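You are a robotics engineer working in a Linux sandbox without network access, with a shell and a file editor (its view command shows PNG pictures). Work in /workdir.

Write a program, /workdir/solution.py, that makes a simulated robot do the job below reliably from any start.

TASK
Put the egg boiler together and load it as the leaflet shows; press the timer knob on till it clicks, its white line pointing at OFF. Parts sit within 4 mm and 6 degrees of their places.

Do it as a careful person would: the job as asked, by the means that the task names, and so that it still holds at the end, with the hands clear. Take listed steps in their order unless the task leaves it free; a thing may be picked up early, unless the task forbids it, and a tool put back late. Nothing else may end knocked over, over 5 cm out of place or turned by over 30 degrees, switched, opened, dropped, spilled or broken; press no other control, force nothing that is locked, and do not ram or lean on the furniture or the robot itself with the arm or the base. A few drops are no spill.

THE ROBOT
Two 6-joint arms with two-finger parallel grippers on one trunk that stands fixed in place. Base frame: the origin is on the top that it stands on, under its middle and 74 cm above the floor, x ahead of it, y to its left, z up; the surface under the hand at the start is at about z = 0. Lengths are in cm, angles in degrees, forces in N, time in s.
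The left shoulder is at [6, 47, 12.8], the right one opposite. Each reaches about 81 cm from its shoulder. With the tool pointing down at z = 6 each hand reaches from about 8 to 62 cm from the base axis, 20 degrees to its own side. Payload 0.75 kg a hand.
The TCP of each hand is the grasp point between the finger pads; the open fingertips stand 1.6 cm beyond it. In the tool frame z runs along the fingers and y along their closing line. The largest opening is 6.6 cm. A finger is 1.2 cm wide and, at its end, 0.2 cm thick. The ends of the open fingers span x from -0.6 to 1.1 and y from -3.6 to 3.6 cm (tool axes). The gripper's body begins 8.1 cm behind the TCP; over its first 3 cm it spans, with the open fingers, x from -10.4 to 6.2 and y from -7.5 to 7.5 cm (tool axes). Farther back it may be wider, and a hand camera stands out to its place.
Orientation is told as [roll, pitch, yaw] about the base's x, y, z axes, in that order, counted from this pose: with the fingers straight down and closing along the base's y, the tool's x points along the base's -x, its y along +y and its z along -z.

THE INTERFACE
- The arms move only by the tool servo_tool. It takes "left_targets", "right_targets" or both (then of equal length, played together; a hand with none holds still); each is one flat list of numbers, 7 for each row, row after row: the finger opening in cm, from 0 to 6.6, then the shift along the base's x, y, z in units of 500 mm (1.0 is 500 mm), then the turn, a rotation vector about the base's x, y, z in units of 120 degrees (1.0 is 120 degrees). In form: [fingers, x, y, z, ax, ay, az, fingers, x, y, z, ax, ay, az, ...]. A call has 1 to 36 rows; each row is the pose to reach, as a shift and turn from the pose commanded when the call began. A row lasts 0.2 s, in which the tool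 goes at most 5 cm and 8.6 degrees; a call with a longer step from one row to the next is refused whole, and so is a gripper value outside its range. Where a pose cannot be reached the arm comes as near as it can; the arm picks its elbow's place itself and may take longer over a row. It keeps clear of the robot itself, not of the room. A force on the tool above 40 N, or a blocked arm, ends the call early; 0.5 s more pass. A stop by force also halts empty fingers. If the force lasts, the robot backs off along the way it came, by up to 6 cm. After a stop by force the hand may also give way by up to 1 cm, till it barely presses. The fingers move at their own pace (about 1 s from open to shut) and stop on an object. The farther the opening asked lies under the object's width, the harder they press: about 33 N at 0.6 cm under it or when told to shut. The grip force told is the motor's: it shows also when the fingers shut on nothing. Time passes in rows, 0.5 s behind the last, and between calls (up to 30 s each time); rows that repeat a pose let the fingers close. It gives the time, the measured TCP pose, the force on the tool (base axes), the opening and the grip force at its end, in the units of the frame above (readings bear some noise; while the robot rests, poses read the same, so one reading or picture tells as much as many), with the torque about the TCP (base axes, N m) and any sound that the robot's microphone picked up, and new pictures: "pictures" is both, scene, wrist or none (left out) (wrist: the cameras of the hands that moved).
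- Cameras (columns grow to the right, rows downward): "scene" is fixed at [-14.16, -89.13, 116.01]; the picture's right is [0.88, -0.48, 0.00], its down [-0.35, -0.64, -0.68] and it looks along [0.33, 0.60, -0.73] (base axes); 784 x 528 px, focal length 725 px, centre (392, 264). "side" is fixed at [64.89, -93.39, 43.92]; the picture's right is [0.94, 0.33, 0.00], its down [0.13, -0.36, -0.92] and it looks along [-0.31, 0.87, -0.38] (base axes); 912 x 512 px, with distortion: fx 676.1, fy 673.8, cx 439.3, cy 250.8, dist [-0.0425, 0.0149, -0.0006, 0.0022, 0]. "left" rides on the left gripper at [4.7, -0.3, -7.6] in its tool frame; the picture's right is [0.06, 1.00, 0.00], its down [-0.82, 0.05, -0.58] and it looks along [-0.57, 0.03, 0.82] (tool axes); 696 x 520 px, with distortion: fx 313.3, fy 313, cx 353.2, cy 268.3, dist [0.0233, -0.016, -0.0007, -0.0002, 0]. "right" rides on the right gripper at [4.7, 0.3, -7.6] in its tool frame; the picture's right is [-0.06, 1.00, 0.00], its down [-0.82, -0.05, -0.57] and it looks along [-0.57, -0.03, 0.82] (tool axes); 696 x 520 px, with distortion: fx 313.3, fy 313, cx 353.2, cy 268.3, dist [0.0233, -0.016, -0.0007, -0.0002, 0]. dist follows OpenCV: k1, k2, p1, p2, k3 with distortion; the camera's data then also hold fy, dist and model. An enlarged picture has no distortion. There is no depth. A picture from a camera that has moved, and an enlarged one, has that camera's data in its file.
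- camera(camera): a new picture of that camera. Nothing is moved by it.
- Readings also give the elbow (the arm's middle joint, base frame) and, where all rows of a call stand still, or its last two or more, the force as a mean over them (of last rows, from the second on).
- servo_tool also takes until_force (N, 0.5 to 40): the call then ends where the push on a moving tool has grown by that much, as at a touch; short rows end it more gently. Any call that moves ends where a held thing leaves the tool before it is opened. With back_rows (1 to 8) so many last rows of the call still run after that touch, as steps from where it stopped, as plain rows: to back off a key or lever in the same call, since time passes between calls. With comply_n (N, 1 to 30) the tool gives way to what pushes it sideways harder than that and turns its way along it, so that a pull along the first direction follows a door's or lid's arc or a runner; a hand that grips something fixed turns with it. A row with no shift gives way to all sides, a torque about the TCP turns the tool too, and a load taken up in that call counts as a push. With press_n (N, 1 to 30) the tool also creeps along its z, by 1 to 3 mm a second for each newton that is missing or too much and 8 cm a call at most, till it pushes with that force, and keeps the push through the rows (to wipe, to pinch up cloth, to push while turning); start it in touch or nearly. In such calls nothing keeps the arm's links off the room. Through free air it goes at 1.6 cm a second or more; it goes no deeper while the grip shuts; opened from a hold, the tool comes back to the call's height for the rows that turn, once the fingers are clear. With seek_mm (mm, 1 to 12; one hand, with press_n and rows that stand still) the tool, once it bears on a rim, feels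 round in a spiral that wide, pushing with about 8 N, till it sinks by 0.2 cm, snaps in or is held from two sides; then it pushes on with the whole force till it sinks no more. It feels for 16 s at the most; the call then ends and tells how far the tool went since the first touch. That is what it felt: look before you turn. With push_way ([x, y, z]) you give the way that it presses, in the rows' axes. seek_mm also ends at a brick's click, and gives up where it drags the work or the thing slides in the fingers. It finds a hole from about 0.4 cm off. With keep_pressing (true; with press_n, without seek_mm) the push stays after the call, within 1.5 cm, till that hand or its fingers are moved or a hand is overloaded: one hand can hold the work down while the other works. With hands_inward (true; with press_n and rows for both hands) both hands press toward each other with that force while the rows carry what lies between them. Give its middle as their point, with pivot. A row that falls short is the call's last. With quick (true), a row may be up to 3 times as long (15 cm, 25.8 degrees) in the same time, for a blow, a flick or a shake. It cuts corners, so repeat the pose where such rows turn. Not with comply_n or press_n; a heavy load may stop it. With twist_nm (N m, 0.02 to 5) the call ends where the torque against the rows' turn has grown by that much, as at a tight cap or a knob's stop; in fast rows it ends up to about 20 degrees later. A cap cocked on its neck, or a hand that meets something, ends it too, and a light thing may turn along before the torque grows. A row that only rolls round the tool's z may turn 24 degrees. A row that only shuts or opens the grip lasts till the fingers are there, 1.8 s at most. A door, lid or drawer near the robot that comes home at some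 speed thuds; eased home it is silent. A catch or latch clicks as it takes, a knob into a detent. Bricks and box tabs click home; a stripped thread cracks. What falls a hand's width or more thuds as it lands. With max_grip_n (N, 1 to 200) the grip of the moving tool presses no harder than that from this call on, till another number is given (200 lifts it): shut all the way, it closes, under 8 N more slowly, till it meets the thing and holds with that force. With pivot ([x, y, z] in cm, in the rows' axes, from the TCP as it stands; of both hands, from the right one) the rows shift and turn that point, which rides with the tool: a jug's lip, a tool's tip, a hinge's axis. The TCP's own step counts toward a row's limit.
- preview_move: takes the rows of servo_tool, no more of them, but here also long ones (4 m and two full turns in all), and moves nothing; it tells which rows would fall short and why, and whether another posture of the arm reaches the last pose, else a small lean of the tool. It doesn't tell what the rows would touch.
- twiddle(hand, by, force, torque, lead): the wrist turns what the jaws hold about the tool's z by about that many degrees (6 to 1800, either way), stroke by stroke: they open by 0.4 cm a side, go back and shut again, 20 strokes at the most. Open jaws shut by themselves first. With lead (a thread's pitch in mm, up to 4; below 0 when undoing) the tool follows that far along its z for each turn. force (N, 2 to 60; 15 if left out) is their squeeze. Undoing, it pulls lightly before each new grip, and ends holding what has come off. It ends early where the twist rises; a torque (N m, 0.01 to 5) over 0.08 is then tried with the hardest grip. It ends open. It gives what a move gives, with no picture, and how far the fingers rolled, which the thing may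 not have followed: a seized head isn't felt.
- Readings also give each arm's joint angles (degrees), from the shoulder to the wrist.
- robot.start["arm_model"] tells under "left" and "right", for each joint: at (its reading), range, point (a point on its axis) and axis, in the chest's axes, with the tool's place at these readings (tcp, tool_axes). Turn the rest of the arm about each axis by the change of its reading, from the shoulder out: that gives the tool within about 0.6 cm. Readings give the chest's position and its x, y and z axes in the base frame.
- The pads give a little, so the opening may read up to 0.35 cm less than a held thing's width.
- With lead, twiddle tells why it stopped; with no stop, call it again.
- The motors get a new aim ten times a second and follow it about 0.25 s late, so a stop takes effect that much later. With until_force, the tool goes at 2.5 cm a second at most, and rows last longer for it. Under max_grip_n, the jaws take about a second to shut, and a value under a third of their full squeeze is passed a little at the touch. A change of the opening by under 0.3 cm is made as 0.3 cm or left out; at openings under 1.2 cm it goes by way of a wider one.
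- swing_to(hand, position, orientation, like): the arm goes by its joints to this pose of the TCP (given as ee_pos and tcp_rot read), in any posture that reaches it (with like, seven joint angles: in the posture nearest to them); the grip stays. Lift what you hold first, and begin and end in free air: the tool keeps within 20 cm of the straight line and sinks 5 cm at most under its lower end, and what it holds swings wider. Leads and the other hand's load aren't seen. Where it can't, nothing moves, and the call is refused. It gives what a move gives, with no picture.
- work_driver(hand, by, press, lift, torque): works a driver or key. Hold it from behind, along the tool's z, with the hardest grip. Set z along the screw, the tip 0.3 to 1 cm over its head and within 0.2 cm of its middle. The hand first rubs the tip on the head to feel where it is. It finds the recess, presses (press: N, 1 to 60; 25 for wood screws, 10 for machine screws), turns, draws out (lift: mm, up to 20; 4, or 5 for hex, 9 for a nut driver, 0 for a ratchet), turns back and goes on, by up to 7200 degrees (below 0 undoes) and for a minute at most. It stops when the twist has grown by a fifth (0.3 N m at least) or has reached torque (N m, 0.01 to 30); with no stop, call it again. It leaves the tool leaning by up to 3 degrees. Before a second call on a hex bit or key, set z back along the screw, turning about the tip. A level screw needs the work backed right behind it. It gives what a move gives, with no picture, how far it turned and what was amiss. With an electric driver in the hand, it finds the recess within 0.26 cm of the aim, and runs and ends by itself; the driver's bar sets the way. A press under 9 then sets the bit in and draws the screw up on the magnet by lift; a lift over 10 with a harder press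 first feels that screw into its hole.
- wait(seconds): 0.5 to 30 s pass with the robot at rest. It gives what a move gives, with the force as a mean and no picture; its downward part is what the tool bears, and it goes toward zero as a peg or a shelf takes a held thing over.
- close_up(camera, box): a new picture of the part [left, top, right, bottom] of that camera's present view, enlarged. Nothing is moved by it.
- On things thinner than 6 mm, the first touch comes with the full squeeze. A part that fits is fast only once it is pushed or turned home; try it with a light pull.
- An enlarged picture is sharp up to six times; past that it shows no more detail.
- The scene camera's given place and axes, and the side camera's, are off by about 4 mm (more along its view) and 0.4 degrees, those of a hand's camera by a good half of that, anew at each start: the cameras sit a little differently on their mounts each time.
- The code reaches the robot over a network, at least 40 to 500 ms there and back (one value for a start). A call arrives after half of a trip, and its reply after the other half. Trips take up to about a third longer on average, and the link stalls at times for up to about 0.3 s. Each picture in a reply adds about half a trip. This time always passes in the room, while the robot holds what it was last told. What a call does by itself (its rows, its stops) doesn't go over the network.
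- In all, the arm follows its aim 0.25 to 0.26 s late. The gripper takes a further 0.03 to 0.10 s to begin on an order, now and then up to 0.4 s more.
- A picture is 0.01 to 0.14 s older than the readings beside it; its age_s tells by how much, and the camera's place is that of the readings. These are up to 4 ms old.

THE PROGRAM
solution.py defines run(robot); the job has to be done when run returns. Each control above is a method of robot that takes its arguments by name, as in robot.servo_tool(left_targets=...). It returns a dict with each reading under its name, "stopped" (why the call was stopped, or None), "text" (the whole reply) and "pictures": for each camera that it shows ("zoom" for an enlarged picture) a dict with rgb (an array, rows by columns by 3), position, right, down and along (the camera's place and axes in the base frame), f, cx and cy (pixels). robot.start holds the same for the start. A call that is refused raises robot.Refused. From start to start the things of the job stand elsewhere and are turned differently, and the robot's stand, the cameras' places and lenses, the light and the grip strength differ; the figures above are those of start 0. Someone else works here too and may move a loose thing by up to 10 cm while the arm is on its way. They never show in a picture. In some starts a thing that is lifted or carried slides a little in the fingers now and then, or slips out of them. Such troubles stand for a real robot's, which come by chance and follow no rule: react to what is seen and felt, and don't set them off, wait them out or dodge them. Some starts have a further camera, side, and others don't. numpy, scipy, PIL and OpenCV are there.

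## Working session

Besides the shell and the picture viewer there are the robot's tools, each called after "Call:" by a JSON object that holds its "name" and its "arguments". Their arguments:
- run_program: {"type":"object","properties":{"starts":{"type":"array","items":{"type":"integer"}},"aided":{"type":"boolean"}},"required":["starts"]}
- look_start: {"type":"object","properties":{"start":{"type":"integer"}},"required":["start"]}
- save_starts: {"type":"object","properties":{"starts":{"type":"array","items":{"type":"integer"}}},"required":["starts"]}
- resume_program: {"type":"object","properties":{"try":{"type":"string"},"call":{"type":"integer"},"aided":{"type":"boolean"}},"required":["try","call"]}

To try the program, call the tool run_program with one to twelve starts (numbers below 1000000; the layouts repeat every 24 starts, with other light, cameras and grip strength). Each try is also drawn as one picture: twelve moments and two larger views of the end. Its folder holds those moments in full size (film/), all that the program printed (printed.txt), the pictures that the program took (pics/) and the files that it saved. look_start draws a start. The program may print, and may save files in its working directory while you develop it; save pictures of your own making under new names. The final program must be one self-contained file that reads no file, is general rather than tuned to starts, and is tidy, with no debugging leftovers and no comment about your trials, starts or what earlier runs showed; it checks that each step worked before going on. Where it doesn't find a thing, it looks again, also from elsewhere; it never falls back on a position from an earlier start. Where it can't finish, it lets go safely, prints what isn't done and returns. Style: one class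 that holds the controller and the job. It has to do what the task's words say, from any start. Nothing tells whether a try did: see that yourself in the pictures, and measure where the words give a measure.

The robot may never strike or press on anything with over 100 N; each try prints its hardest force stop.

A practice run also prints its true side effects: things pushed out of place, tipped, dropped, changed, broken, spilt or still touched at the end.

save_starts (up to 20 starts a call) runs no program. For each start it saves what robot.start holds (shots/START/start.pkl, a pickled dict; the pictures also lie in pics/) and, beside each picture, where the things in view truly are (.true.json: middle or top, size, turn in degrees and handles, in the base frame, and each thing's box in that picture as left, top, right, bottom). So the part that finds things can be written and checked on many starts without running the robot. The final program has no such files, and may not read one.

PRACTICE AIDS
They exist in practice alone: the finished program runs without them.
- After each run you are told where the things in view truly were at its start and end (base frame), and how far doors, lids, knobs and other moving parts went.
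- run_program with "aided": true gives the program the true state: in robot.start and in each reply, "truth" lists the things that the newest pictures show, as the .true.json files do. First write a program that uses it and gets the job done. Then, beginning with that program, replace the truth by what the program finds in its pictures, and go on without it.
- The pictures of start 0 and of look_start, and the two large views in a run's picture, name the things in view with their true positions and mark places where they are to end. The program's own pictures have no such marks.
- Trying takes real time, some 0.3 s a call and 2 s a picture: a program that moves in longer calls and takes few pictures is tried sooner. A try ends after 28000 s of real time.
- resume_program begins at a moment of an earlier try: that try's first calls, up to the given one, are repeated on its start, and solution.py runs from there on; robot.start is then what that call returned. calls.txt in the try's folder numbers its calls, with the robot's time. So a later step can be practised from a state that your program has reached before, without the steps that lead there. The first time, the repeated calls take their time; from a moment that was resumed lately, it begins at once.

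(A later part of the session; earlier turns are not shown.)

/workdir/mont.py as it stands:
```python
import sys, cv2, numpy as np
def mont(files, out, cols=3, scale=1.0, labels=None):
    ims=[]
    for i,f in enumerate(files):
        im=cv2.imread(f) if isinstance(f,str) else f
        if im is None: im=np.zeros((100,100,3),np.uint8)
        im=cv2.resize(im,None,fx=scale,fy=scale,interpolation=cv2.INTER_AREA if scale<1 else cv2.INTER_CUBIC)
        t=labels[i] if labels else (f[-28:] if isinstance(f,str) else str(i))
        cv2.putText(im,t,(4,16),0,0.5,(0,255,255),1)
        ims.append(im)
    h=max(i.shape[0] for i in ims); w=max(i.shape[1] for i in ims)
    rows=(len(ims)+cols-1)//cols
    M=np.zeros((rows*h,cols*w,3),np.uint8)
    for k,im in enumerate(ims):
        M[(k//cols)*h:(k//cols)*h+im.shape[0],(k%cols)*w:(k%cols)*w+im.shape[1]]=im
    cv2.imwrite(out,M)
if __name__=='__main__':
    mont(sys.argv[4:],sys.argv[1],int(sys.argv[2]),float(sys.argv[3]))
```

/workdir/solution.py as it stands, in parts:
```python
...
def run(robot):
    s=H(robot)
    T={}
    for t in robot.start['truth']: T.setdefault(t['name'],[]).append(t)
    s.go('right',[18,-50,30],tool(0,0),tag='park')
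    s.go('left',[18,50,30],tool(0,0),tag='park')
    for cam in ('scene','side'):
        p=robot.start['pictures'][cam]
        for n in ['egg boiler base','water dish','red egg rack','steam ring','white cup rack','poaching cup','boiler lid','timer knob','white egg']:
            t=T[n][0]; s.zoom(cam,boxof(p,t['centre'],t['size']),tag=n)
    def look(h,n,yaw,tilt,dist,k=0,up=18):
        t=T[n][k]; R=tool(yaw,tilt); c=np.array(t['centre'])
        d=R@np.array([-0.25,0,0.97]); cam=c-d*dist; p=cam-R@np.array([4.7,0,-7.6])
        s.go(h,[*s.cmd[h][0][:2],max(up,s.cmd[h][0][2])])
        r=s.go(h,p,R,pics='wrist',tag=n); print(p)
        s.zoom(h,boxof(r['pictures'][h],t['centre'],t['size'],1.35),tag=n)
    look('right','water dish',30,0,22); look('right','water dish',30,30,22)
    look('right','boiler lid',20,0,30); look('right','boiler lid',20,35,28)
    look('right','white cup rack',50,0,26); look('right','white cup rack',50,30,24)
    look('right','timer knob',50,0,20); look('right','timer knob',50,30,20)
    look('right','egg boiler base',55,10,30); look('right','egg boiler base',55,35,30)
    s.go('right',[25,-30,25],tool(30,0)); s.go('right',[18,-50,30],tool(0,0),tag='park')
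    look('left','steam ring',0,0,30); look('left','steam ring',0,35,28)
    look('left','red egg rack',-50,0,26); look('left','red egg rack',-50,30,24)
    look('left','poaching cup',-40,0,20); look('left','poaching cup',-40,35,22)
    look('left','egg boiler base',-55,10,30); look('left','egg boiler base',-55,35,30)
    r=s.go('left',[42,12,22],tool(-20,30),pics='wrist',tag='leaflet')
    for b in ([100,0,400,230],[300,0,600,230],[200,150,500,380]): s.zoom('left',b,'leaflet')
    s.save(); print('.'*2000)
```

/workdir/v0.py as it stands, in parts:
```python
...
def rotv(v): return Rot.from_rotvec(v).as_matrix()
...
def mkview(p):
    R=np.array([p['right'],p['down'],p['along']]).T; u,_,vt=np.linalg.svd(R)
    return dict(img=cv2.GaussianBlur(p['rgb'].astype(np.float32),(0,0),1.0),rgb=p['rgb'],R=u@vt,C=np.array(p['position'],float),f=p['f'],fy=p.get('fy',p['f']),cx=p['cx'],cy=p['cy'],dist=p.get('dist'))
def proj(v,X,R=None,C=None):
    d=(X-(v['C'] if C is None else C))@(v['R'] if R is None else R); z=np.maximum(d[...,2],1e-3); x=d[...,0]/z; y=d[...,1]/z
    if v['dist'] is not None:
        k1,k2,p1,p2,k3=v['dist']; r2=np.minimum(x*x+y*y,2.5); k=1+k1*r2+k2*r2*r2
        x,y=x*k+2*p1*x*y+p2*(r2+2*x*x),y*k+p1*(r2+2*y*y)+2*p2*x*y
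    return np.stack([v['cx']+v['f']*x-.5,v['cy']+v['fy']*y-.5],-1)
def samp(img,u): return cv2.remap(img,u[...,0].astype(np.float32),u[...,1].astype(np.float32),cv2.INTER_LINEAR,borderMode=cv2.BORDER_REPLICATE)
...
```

View /workdir/view/a.png

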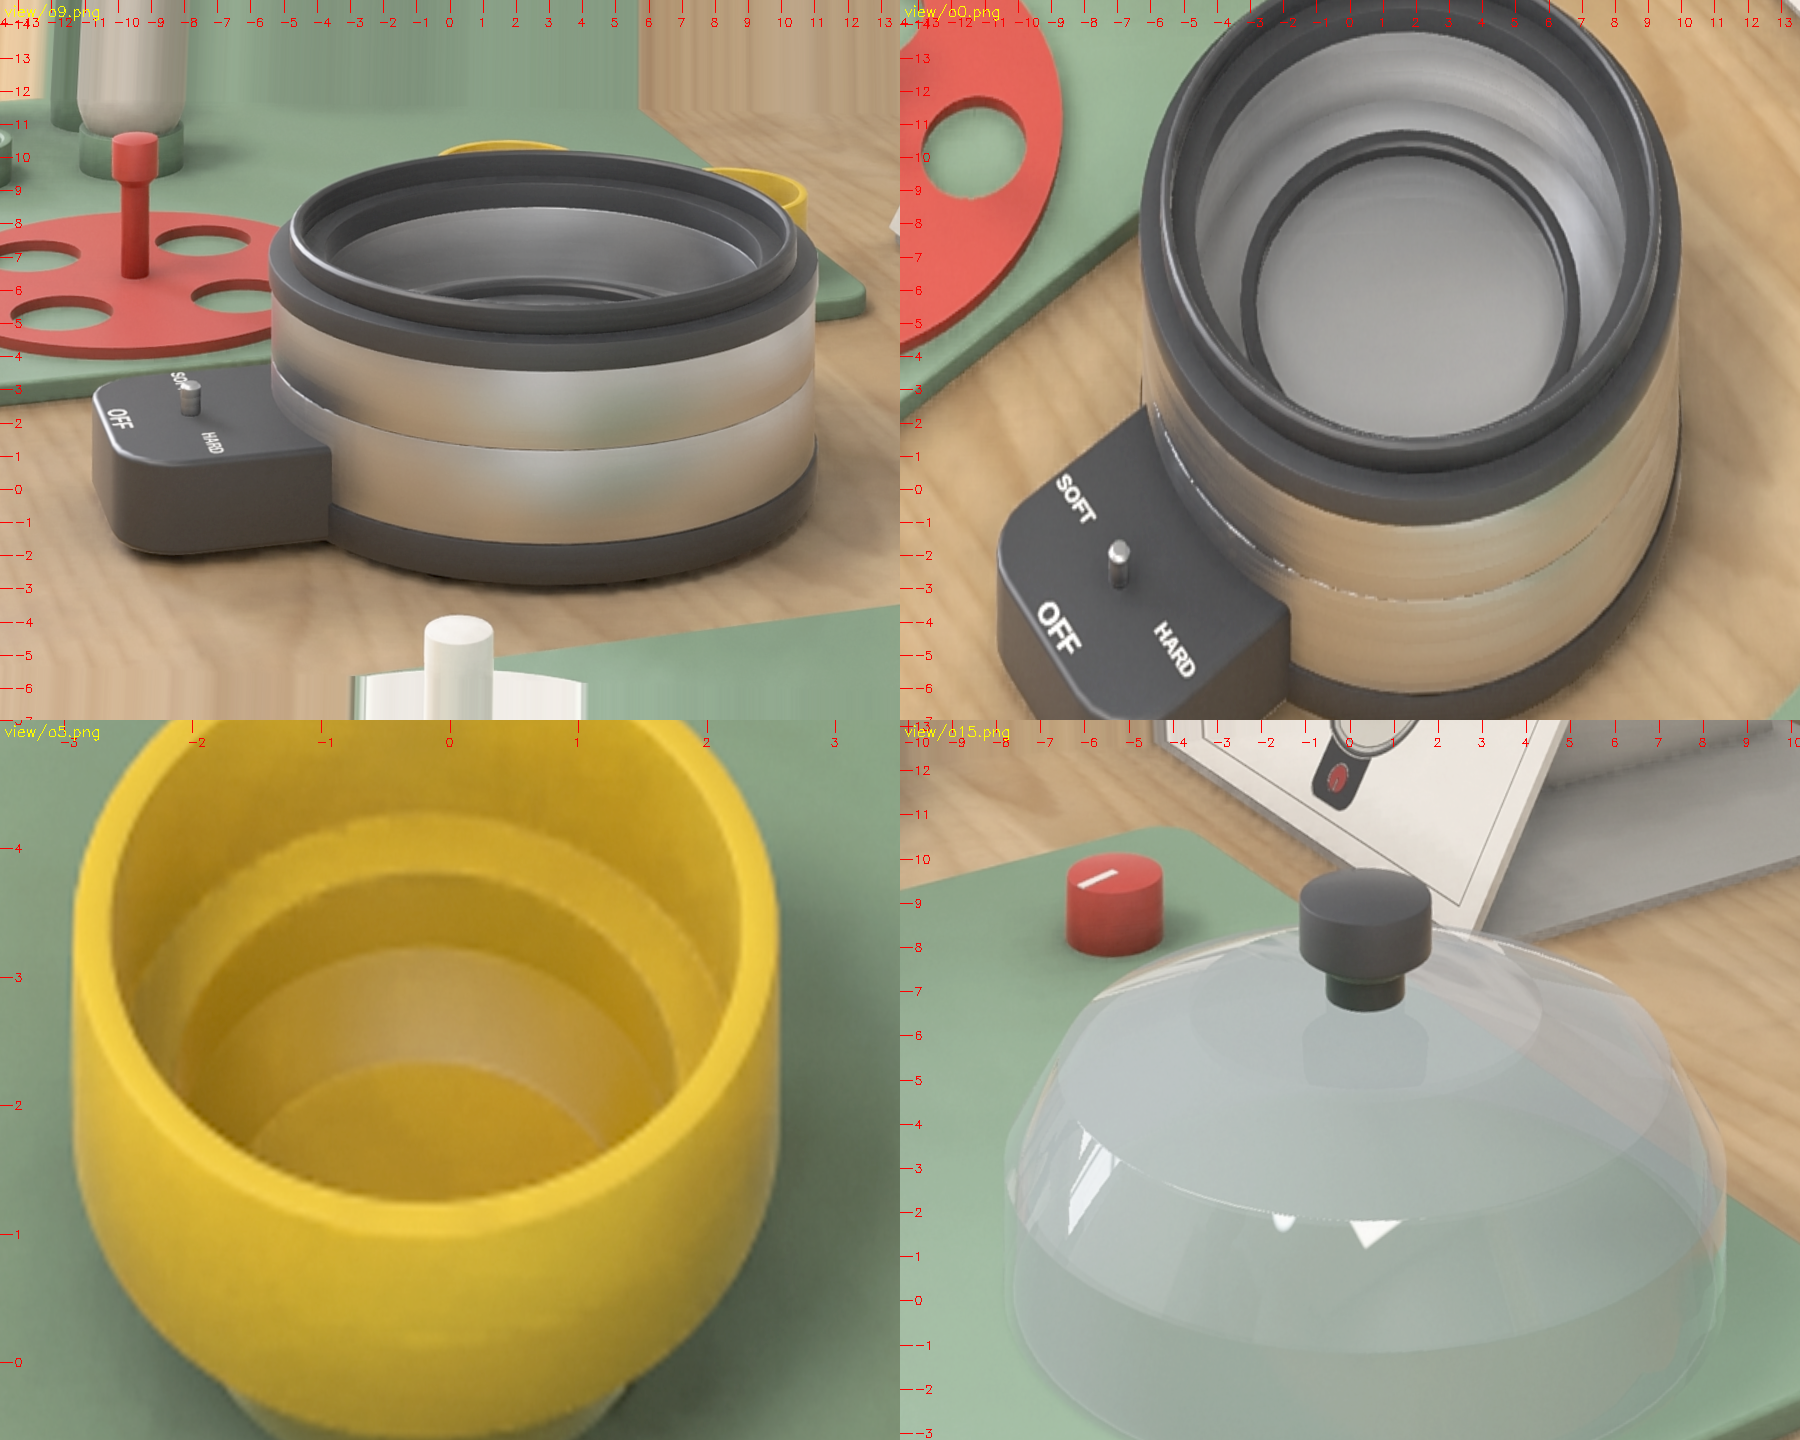

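```bash
cd /workdir; cat > v1.py <<'E'
from v0 import *
COL=dict(red=(1,-1,0),yellow=(.5,.5,-1),white=(0,0,1),black=(-.4,-.35,-.25),steel=(-.3,-.7,1),haze=(0,0,1),green=(-1,1,0))
def solid(prof,colour,at=(0,0),half=(0,0),kind='solid',n=96):
    P=np.array(prof,float); a=(np.arange(n)+.5)*2*np.pi/n
    nrm=np.c_[np.cos(a),np.sin(a)]; core=np.sign(nrm)*half+at
    d=np.roll(P,-1,0)-P; ln=np.linalg.norm(d,axis=1); m=np.c_[d[:,1],-d[:,0]]/ln[:,None]
    X=[];N1=[];N2=[]
    def n3(m,h): return np.c_[m[0]*h,np.full(len(h),m[1])]
    cp,cn=core,nrm
    if max(half)>0:
        for k,e in enumerate(np.array([[1,0],[0,1],[-1,0],[0,-1.]])):
            t=np.array([-e[1],e[0]]); L=abs(t@half); s=np.linspace(-L,L,int(L*5)+1)[:,None]
            cp=np.r_[cp,at+e*half+s*t]; cn=np.r_[cn,e+0*s]
    for j in range(len(P)):
        if P[j,0]>0 and (kind!='hole' or P[j,0]==P[:,0].min()):
            X.append(np.c_[cp+P[j,0]*cn,np.full(len(cp),P[j,1])]); N1.append(n3(m[j-1],cn)); N2.append(n3(m[j],cn))
        if m[j,0]>0.05 and kind!='hole':
            k=int(ln[j]/0.25)+1; h1=np.c_[np.cos(a-np.pi/n),np.sin(a-np.pi/n)]; h2=np.roll(h1,-1,0)
            for s in (np.arange(k)+.5)/k:
                q=P[j]+s*d[j]; X.append(np.c_[core+q[0]*nrm,np.full(n,q[1])]); N1.append(n3(m[j],h1)); N2.append(n3(m[j],h2))
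    return dict(P=P,colour=colour,at=np.array(at,float),half=np.array(half,float),kind=kind,X=np.concatenate(X),N1=np.concatenate(N1),N2=np.concatenate(N2))
def inside(s,X):
    r=np.linalg.norm(np.maximum(np.abs(X[...,:2]-s['at'])-s['half'],0),axis=-1); z=X[...,2]; P=s['P']
    if s['kind']=='hole': return r<P[:,0].min()
    if 'ras' not in s:
        s['ras']=np.zeros((1000,500),np.uint8); cv2.fillPoly(s['ras'],[np.round((P+[0,1])*50).astype(np.int32)],1)
    return s['ras'][np.clip(np.round((z+1)*50),0,999).astype(int),np.clip(np.round(r*50),0,499).astype(int)]>0
def contour(shape,v,Rp,tp,R=None,C=None,cell=5):
    """-> list of (solid index, candidate indices, N) visible"""
    R=v['R'] if R is None else R; C=v['C'] if C is None else C
    c=(C-tp)@Rp; out=[]; H,W=v['rgb'].shape[:2]
    for k,s in enumerate(shape):
        if not s['colour']: continue
        d=c-s['X']; f1=(d*s['N1']).sum(1); f2=(d*s['N2']).sum(1); i=np.nonzero(f1*f2<0)[0]
        N=np.abs(f2[i,None])*s['N1'][i]+np.abs(f1[i,None])*s['N2'][i]; N/=np.linalg.norm(N,axis=1,keepdims=True)
        Xw=s['X'][i]@Rp.T+tp
        u=proj(v,Xw,R,C); ok=(u>4).all(1)&(u[:,0]<W-5)&(u[:,1]<H-5)&((Xw-C)@R[:,2]>1)
        if 'mask' in v: ok&=v['mask'][np.clip(u[:,1].astype(int),0,H-1),np.clip(u[:,0].astype(int),0,W-1)]==0
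        i,N,u=i[ok],N[ok],u[ok]
        _,j=np.unique((u[:,0]//cell)*1000+u[:,1]//cell,return_index=True); i,N=i[j],N[j]
        if not len(i): continue
        X=s['X'][i]+0.1*N; d=c-X; d/=np.linalg.norm(d,axis=1,keepdims=True); t=np.arange(-16,18,0.12); Q=X[:,None]+t[:,None]*d[:,None]
        hit=np.zeros(Q.shape[:2],bool)
        for o in shape:
            if o['kind']=='solid': hit|=inside(o,Q)&((t>0.3)|(o['colour']==s['colour']))
            if o['kind']=='hole': hit&=~inside(o,Q)
        ok=~hit.any(1)
        if ok.any(): out.append((k,i[ok],N[ok]))
    return out
def edges(v,u,n,colour,rng,thr=0.012):
    t=np.arange(-rng-2,rng+2.1,0.5); I=samp(v['img'],u[:,None]+t[None,:,None]*n[:,None])
    tt=np.c_[-n[:,1],n[:,0]]
    for o in (-2,2): I=I+samp(v['img'],(u+o*tt)[:,None]+t[None,:,None]*n[:,None])
    I/=3; F=np.log(I+12)@np.array(COL[colour]); D=(F[:,:-4]-F[:,4:])/2; G=np.linalg.norm(I[:,:-4]-I[:,4:],axis=2); t=t[2:-2]
    pk=np.zeros_like(D,bool); pk[:,1:-1]=(G[:,1:-1]>G[:,:-2])&(G[:,1:-1]>=G[:,2:])
    S=np.where(pk&(D>thr),D/(D+0.08)*np.exp(-0.5*(t/(0.7*rng))**2),0); j=np.clip(S.argmax(1),1,len(t)-2); r=np.arange(len(u))
    a,b,c=G[r,j-1],G[r,j],G[r,j+1]; off=t[j]+0.25*(a-c)/np.minimum(a-2*b+c,-1e-6)
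    return u+np.clip(off,-rng-1,rng+1)[:,None]*n,np.where(S[r,j]>0,D[r,j]/(np.abs(D[r,j])+0.03),0)
def measure(shape,v,Rp,tp,rng,R=None,C=None,cell=5):
    R=v['R'] if R is None else R; C=v['C'] if C is None else C
    M=[]
    for k,i,N in contour(shape,v,Rp,tp,R,C,cell):
        u=proj(v,shape[k]['X'][i]@Rp.T+tp,R,C); n=(N@Rp.T@R)[:,:2]; n/=np.linalg.norm(n,axis=1,keepdims=True)
        e,w=edges(v,u,n,shape[k]['colour'],rng); M.append((k,i,n,e,w))
    return M
def draw(im,v,shape,Rp,tp,M,R=None,C=None,sc=1):
    for k,i,n,e,w in M:
        u=proj(v,shape[k]['X'][i]@Rp.T+tp,R,C); r=np.abs(((u-e)*n).sum(1))
        for a,ww,rr in zip(u,w,r): cv2.circle(im,tuple(int(x) for x in np.round(((a+.5)*sc-.5)*8)),8,(255,0,0) if ww==0 else (0,255,0) if rr<1 else (0,0,255),-1,cv2.LINE_AA,3)
def box(r0,r1,z0,z1): return [(r0,z0),(r1,z0),(r1,z1),(r0,z1)]
DIM=dict(b_r=8.35,b_z1=6.1,b_z2=7.0,b_c=7.7,b_ci=7.4,b_zl=7.0,b_ri=6.6,b_zi=6.1,b_i0=4.8,b_i1=5.2,b_f=3.2,b_it=3.7,b_zf=1.0,p_w=3.4,p_z=2.9,p_r=1.5,p_e=13.35,s_x=10.6,s_r=.3,s_z=3.9,
 d_r=4.6, r_t=.3,r_h=1.7,r_d=4.4,r_p=.4,r_k=.7,r_z=3.9, w_t=.3,w_h=2.2,w_d=4.1,w_z=3.3,w_p=.4,w_k=.7,
 c_z=1.4,c_r=2.1,c_b=1.5,c_z1=.6,c_z2=1.25,g_z=6.0,g_i=6.6,g_z0=5.7,g_w=7.9,g_c=7.7,g_ci=7.4, l_z1=2.6,l_r2=7.0,l_z2=4.9,l_r3=4.0,l_z3=6.5,l_z4=6.6,l_k=1.5,l_n=.9,l_zk=7.3,l_zt=8.3,
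 e_a=2.15,e_k=0.1,e_p=0.)
def shapes(D,which=None):
    globals().update(D); S={}
    f=dict(
    base=lambda:[solid([(b_ri,b_zi),(b_r,b_z1),(b_r,b_z2),(b_c,b_z2),(b_c,7.8),(b_ci,7.8),(b_ci,b_zl),(b_ri,b_zl)],'black'),
        solid(box(b_i0,b_i1,b_f,b_it),'black'),solid(box(0,b_r,0,b_zf),'black'),
        solid([(0,1.1),(8.2,1.1),(8.2,6.0),(6.9,6.0),(6.9,3),(0,3)],None),
        solid(box(0,p_r,0,p_z),'black',at=(9,0),half=(p_e-9-p_r,p_w-p_r),n=48)],
    dish=lambda:[solid(box(0,d_r,1.57,1.6),'steel')],
    red=lambda:[solid(box(0,7.2,0,r_t),'red')]+[solid(box(r_h,9,0,r_t),'red',at=r_d*np.array([x,y])/2**.5,kind='hole',n=48) for x in(-1,1) for y in(-1,1)]+[solid([(0,0),(r_p,0),(r_p,r_z),(r_k,r_z),(r_k,5.2),(0,5.2)],'red',n=32)],
    white=lambda:[solid(box(0,7.2,0,w_t),'white')]+[solid(box(w_h,9,0,w_t),'white',at=(0,y*w_d),kind='hole',n=48) for y in(-1,1)]+[solid([(0,0),(w_p,0),(w_p,w_z),(w_k,w_z),(w_k,4.6),(0,4.6)],'white',n=32)],
    cup=lambda:[solid([(0,0),(c_b,0),(c_r,c_z1),(c_r,c_z2),(2.8,c_z),(2.8,2.8),(0,2.8)],'yellow')],
    knob=lambda:[solid(box(0,1.4,0,1.8),'red')],
    ring=lambda:[solid(box(g_w,8.15,0,g_z),'haze',kind='clear'),solid(box(g_i,8.15,g_z0,g_z),'haze',kind='clear'),solid(box(g_ci,g_c,g_z,6.8),'haze',kind='clear')],
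    lid=lambda:[solid([(0,0),(8.15,0),(8.15,l_z1),(l_r2,l_z2),(l_r3,l_z3),(0,l_z4)],'haze',kind='clear'),solid([(0,l_z4),(l_n,l_z4),(l_n,l_zk),(l_k,l_zk),(l_k,l_zt),(0,8.4)],'black',n=48)],
    egg=lambda:[solid([(max(0,e_a*np.sin(a)*(1+e_k*np.cos(a)+e_p*np.cos(a)**2)),-2.85*np.cos(a)+2.85) for a in np.linspace(0,np.pi,25)],'white',n=48)],
    board=lambda:[solid(box(0,1.5,0,.8),'green',half=(15,15),n=32)])
    return {k:f[k]() for k in (which or f)}
NAMES={'egg boiler base':'base','water dish':'dish','red egg rack':'red','white cup rack':'white','poaching cup':'cup','timer knob':'knob','steam ring':'ring','boiler lid':'lid','white egg':'egg','green drying board':'board'}
def true_pose(t):
    k=NAMES[t['name']]; c=np.array(t['centre'],float); R=rotv([0,0,np.radians(t['yaw']-90)])
    c[2]-=t['size'][2]/2
    if k=='base': c-=2.5*R[:,0]
    return R,c
E
cat > m2.py <<'E'
from v1 import *
import sys
from mont import mont
L=pickle.load(open('runs/005_start14/log.pkl','rb'))
T={}
for t in L[0]['truth']: T.setdefault(t['name'],[]).append(t)
Z=[d for d in L if 'zoom' in d['pictures']]
def run(name,idx,free,D,rngs=(40,25,14,8,5,3,3)):
    k=NAMES[name]; Rp,tp=true_pose(T[name][0]); V=[mkview(Z[i]['pictures']['zoom']) for i in idx]
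    x=np.zeros(6*len(V)+len(free)); d0=np.array([D[f] for f in free]); nv=6*len(V)
    def cam(j,x):
        v=V[j]; dR=rotv(x[6*j:6*j+3]); piv=tp+[0,0,3]
        return dR@v['R'],piv+dR@(v['C']-piv)+x[6*j+3:6*j+6]
    # coarse shift
    sh=shapes(D,[k])[k]
    for j,v in enumerate(V):
        con=contour(sh,v,Rp,tp); best=(-1,)
        X=np.concatenate([sh[a]['X'][i] for a,i,N in con])@Rp.T+tp; N=np.concatenate([N for a,i,N in con])@Rp.T; w=np.concatenate([np.tile(COL[sh[a]['colour']],(len(i),1)) for a,i,N in con])
        u=proj(v,X); n=(N@v['R'])[:,:2]; n/=np.linalg.norm(n,axis=1,keepdims=True); Lg=np.log(cv2.GaussianBlur(v['img'],(0,0),2)+12)
        g=np.stack(np.meshgrid(np.arange(-160,161,4),np.arange(-160,161,4)),-1).reshape(-1,1,2)
        Dd=((samp(Lg,u+g-5*n)-samp(Lg,u+g+5*n))*w).sum(2); s=np.clip(Dd,0,.3).mean(1); du=g[s.argmax(),0]
        x[6*j+3:6*j+6]=-(v['R'][:,:2]@du)*((tp-v['C'])@v['R'][:,2])/v['f']
    for it,rng in enumerate(rngs[1:]):
        sh=shapes({**D,**dict(zip(free,d0+x[nv:]))},[k])[k]
        M=[measure(sh,V[j],Rp,tp,rng,*cam(j,x)) for j in range(len(V))]
        # dims enter linearly
        J=[]
        for q,f in enumerate(free):
            dd=d0+x[nv:]; dd[q]+=1e-6; s2=shapes({**D,**dict(zip(free,dd))},[k])[k]; J.append([(b['X']-a['X'])/1e-6 if a['X'].shape==b['X'].shape else 0*a['X'] for a,b in zip(sh,s2)])
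        x0=x.copy()
        def res(x):
            o=[]
            for j in range(len(V)):
                for a,i,n,e,w in M[j]:
                    X=sh[a]['X'][i]+sum(J[q][a][i]*(x[nv+q]-x0[nv+q]) for q in range(len(free)))
                    r=((proj(V[j],X@Rp.T+tp,*cam(j,x))-e)*n).sum(1); s=max(rng/4,.7); o.append(w*np.sign(r)*np.sqrt(np.log1p((r/s)**2)))
                far=V[j]['f']>2000 and np.linalg.norm(V[j]['C']-tp)>60
                o.append(x[6*j:6*j+3]/(0.002 if far else 0.05)); o.append(x[6*j+3:6*j+6]/(.5 if far else 1))
            o.append(x[nv:]/(0.02 if it==0 else .2))
            return np.concatenate(o)
        x=least_squares(res,x,max_nfev=12,x_scale='jac').x
    D.update({f:round(float(a),3) for f,a in zip(free,d0+x[nv:])}); print(k,{f:D[f] for f in free})
    sh=shapes(D,[k])[k]; ims=[]
    for j,v in enumerate(V):
        im=v['rgb'][...,::-1].copy(); M=measure(sh,v,Rp,tp,3,*cam(j,x)); draw(im,v,sh,Rp,tp,M,*cam(j,x)); ims.append(im)
        print('  ',idx[j],np.round(np.degrees(x[6*j:6*j+3]),1),np.round(x[6*j+3:6*j+6],2))
    return ims
if __name__=='__main__':
    D=dict(DIM)
    ims=run('egg boiler base',[0,9,26,27,34,35],[k for k in D if k[:2] in('b_','p_') and k not in('b_r','b_zl')],D)
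    mont(ims,'view/a.png',3,.8)
E
time python3 m2.py
```

```text
base {'b_z1': 6.236, 'b_z2': 6.985, 'b_c': 7.605, 'b_ci': 7.552, 'b_ri': 6.665, 'b_zi': 6.19, 'b_i0': 4.8, 'b_i1': 5.052, 'b_f': 3.2, 'b_it': 4.003, 'b_zf': 1.18, 'p_w': 3.332, 'p_z': 3.125, 'p_r': 1.669, 'p_e': 13.528}
   0 [ 0.2  0.  -0.2] [-0.98 -1.35  1.63]
   9 [-0.2 -0.1  0.1] [-0.56 -0.5   0.12]
   26 [ 0.6 -0.2  0.5] [-0.61  0.65  0.61]
   27 [ 0.9 -0.5 -0.3] [-0.62  0.41  0.78]
   34 [ 2.2 -4.7 -3.8] [ 1.69 -0.83  0.69]
   35 [ 1.8 -5.7 -4.3] [ 0.2  -1.49  1.33]
real	0m10.541s
user	0m16.600s
sys	0m0.346s
```

View /workdir/view/a.png

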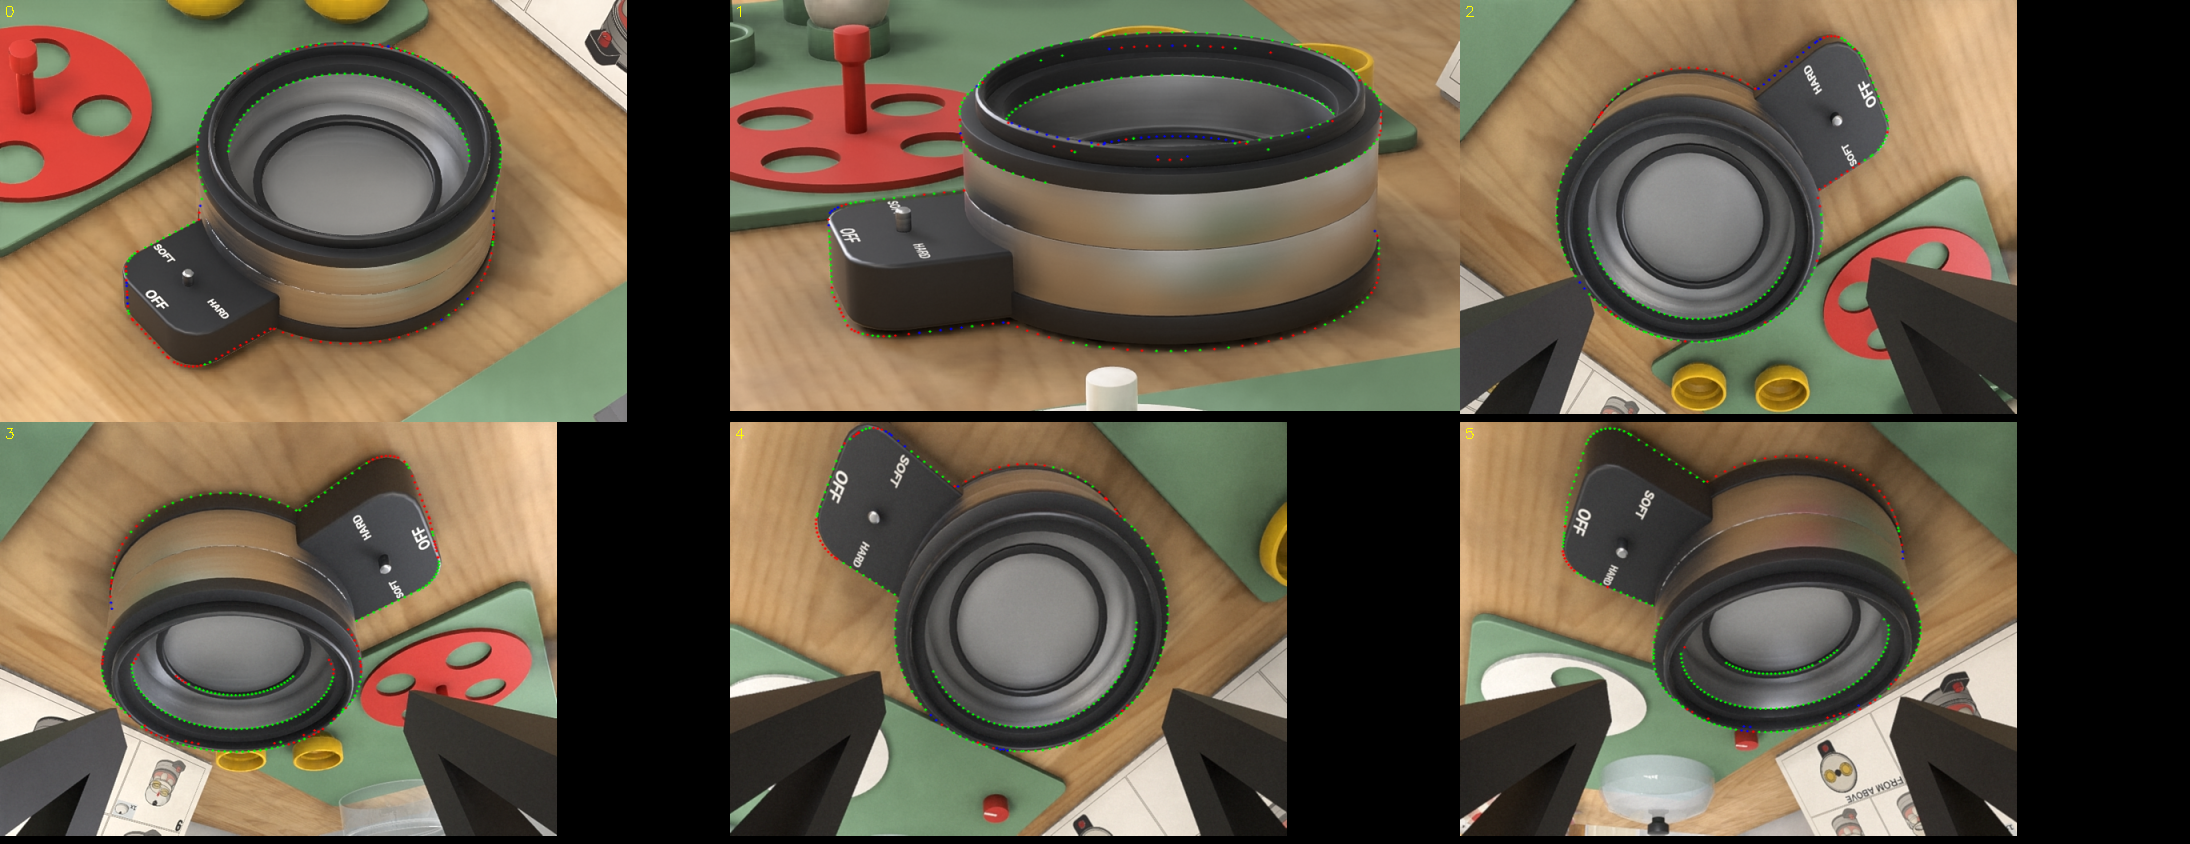

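```bash
cd /workdir; python3 - <<'E'
s=open('v1.py').read()
s=s.replace("""        hit=np.zeros(Q.shape[:2],bool)
        for o in shape:
            if o['kind']=='solid': hit|=inside(o,Q)&((t>0.3)|(o['colour']==s['colour']))
            if o['kind']=='hole': hit&=~inside(o,Q)
        ok=~hit.any(1)
""","""        hit=np.zeros(Q.shape[:2],np.int8)
        for o in shape:
            if o['kind']!='clear': hit[inside(o,Q)]=0 if o['kind']=='hole' else 1+(o['colour']==s['colour'])
        first=len(t)-1-(hit[:,::-1]>0).argmax(1); lab=hit[np.arange(len(i)),first]
        ok=(lab==0)|((lab==1)&(t[first]<0.3))
        if s['colour']=='black': ok&=s['X'][i,2]>0.15
""")
s=s.replace("solid(box(0,b_r,0,b_zf),'black')","solid(box(7,b_r,0,b_zf),'black')")
s=s.replace("solid([(0,1.1),(8.2,1.1),(8.2,6.0),(6.9,6.0),(6.9,3),(0,3)],None)","solid([(0,1.1),(8.3,1.1),(8.3,6.1),(6.9,6.1),(6.9,3.1),(0,3.1)],None)")
s=s.replace("b_z1=6.1","b_z1=6.2").replace("b_zi=6.1","b_zi=6.2").replace("b_i0=4.8,b_i1=5.2,b_f=3.2,b_it=3.7,b_zf=1.0,p_w=3.4,p_z=2.9","b_i0=4.75,b_i1=5.1,b_f=3.4,b_it=4.0,b_zf=1.18,p_w=3.3,p_z=3.1")
open('v1.py','w').write(s)
E
cat > m3.py <<'E'
from m2 import *
D=dict(DIM); ims=[]
ims+=run('egg boiler base',[0,9,26,27,34,35],[k for k in D if k[:2] in('b_','p_') and k not in('b_r','b_zl')],D)[2:4]
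ims+=run('water dish',[1,10,18,19],[],D)[2:3]
ims+=run('red egg rack',[2,11],[k for k in D if k[:2]=='r_'],D)[:1]
ims+=run('white cup rack',[4,13,22,23],[k for k in D if k[:2]=='w_'],D)[1:3]
ims+=run('poaching cup',[5,32,33],[k for k in D if k[:2]=='c_'],D)[2:]
ims+=run('boiler lid',[6,15,20,21],[k for k in D if k[:2]=='l_'],D)[1:4]
ims+=run('white egg',[8,17],[k for k in D if k[:2]=='e_'],D)[1:]
ims+=run('steam ring',[3,28,29],[k for k in D if k[:2]=='g_'],D)[2:]
mont(ims,'view/a.png',4,.62)
E
time python3 m3.py
```

```text
base {'b_z1': 6.246, 'b_z2': 7.017, 'b_c': 7.652, 'b_ci': 7.443, 'b_ri': 6.674, 'b_zi': 6.213, 'b_i0': 4.776, 'b_i1': 5.246, 'b_f': 3.96, 'b_it': 4.354, 'b_zf': 1.313, 'p_w': 3.446, 'p_z': 3.105, 'p_r': 1.832, 'p_e': 13.504}
   0 [ 0.   0.  -0.1] [-0.74 -1.07  1.34]
   9 [-0.2 -0.   0. ] [-0.64 -0.73  0.22]
   26 [0.9 0.2 0.7] [-0.56  0.68  0.61]
   27 [ 0.6 -0.   0. ] [-0.5   0.51  0.77]
   34 [ 1.6 -5.3 -3. ] [ 1.71 -0.82  0.71]
   35 [ 1.8 -5.7 -4.1] [ 0.23 -1.5   1.35]
dish {}
   1 [ 0.1 -0.  -0. ] [-0.36 -0.37  0.75]
   10 [ 0.  -0.1 -0. ] [-0.26  0.02  0.07]
   18 [ 0.7 -1.5  0. ] [0.02 0.57 0.15]
   19 [-0.2 -1.   0. ] [0.06 0.29 0.47]
red {'r_t': 0.401, 'r_h': 1.739, 'r_d': 4.376, 'r_p': 0.493, 'r_k': 0.798, 'r_z': 3.898}
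   2 [ 0.   0.1 -0.1] [ 0.12 -0.11  0.19]
   11 [-0.1 -0.1  0.1] [-0.27  0.43 -0.22]
white {'w_t': 0.028, 'w_h': 2.17, 'w_d': 4.129, 'w_z': 3.219, 'w_p': 0.511, 'w_k': 0.805}
   4 [ 0.  0. -0.] [ 0.08 -0.06 -0.35]
   13 [-0.  -0.1 -0. ] [-0.18  0.38 -0.56]
   22 [-0.7  0.4  1.3] [ 0.08  1.41 -1.82]
   23 [-1.1  1.1  0.5] [-0.04  0.83  0.03]
cup {'c_z': 1.255, 'c_r': 2.79, 'c_b': 1.415, 'c_z1': 1.245, 'c_z2': 1.252}
   5 [-0.1  0.   0. ] [-1.18 -1.91  2.14]
   32 [ 3.2 -4.5 -1.2] [ 1.03 -0.1   0.3 ]
   33 [ 4.2 -4.   0.1] [-0.05 -0.91  0.71]
lid {'l_z1': 2.643, 'l_r2': 7.024, 'l_z2': 4.597, 'l_r3': 3.813, 'l_z3': 6.104, 'l_z4': 6.11, 'l_k': 1.491, 'l_n': 0.889, 'l_zk': 7.141, 'l_zt': 8.317}
   6 [-0.  0. -0.] [0.12 3.71 1.43]
   15 [-0.  -0.2  0. ] [-0.43 -0.06  0.07]
   20 [ 0.8 -0.3 -0.1] [0.1  0.62 0.15]
   21 [-0.1 -0.3  1.2] [0.07 0.39 0.45]
egg {'e_a': 2.154, 'e_k': 0.116, 'e_p': -0.004}
   8 [-0. -0. -0.] [ 0.06 -0.29  0.43]
   17 [-0. -0. -0.] [-0.33  0.33 -0.2 ]
ring {'g_z': 6.531, 'g_i': 6.708, 'g_z0': 5.682, 'g_w': 7.851, 'g_c': 7.702, 'g_ci': 7.537}
   3 [0.2 0.2 0. ] [-0.16 -0.83  1.27]
   28 [10.2 -1.  -0. ] [1.02 1.96 0.8 ]
   29 [ 7.4 -0.2  1.1] [0.16 1.08 1.89]
real	0m20.832s
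user	0m32.337s
sys	0m0.655s
```

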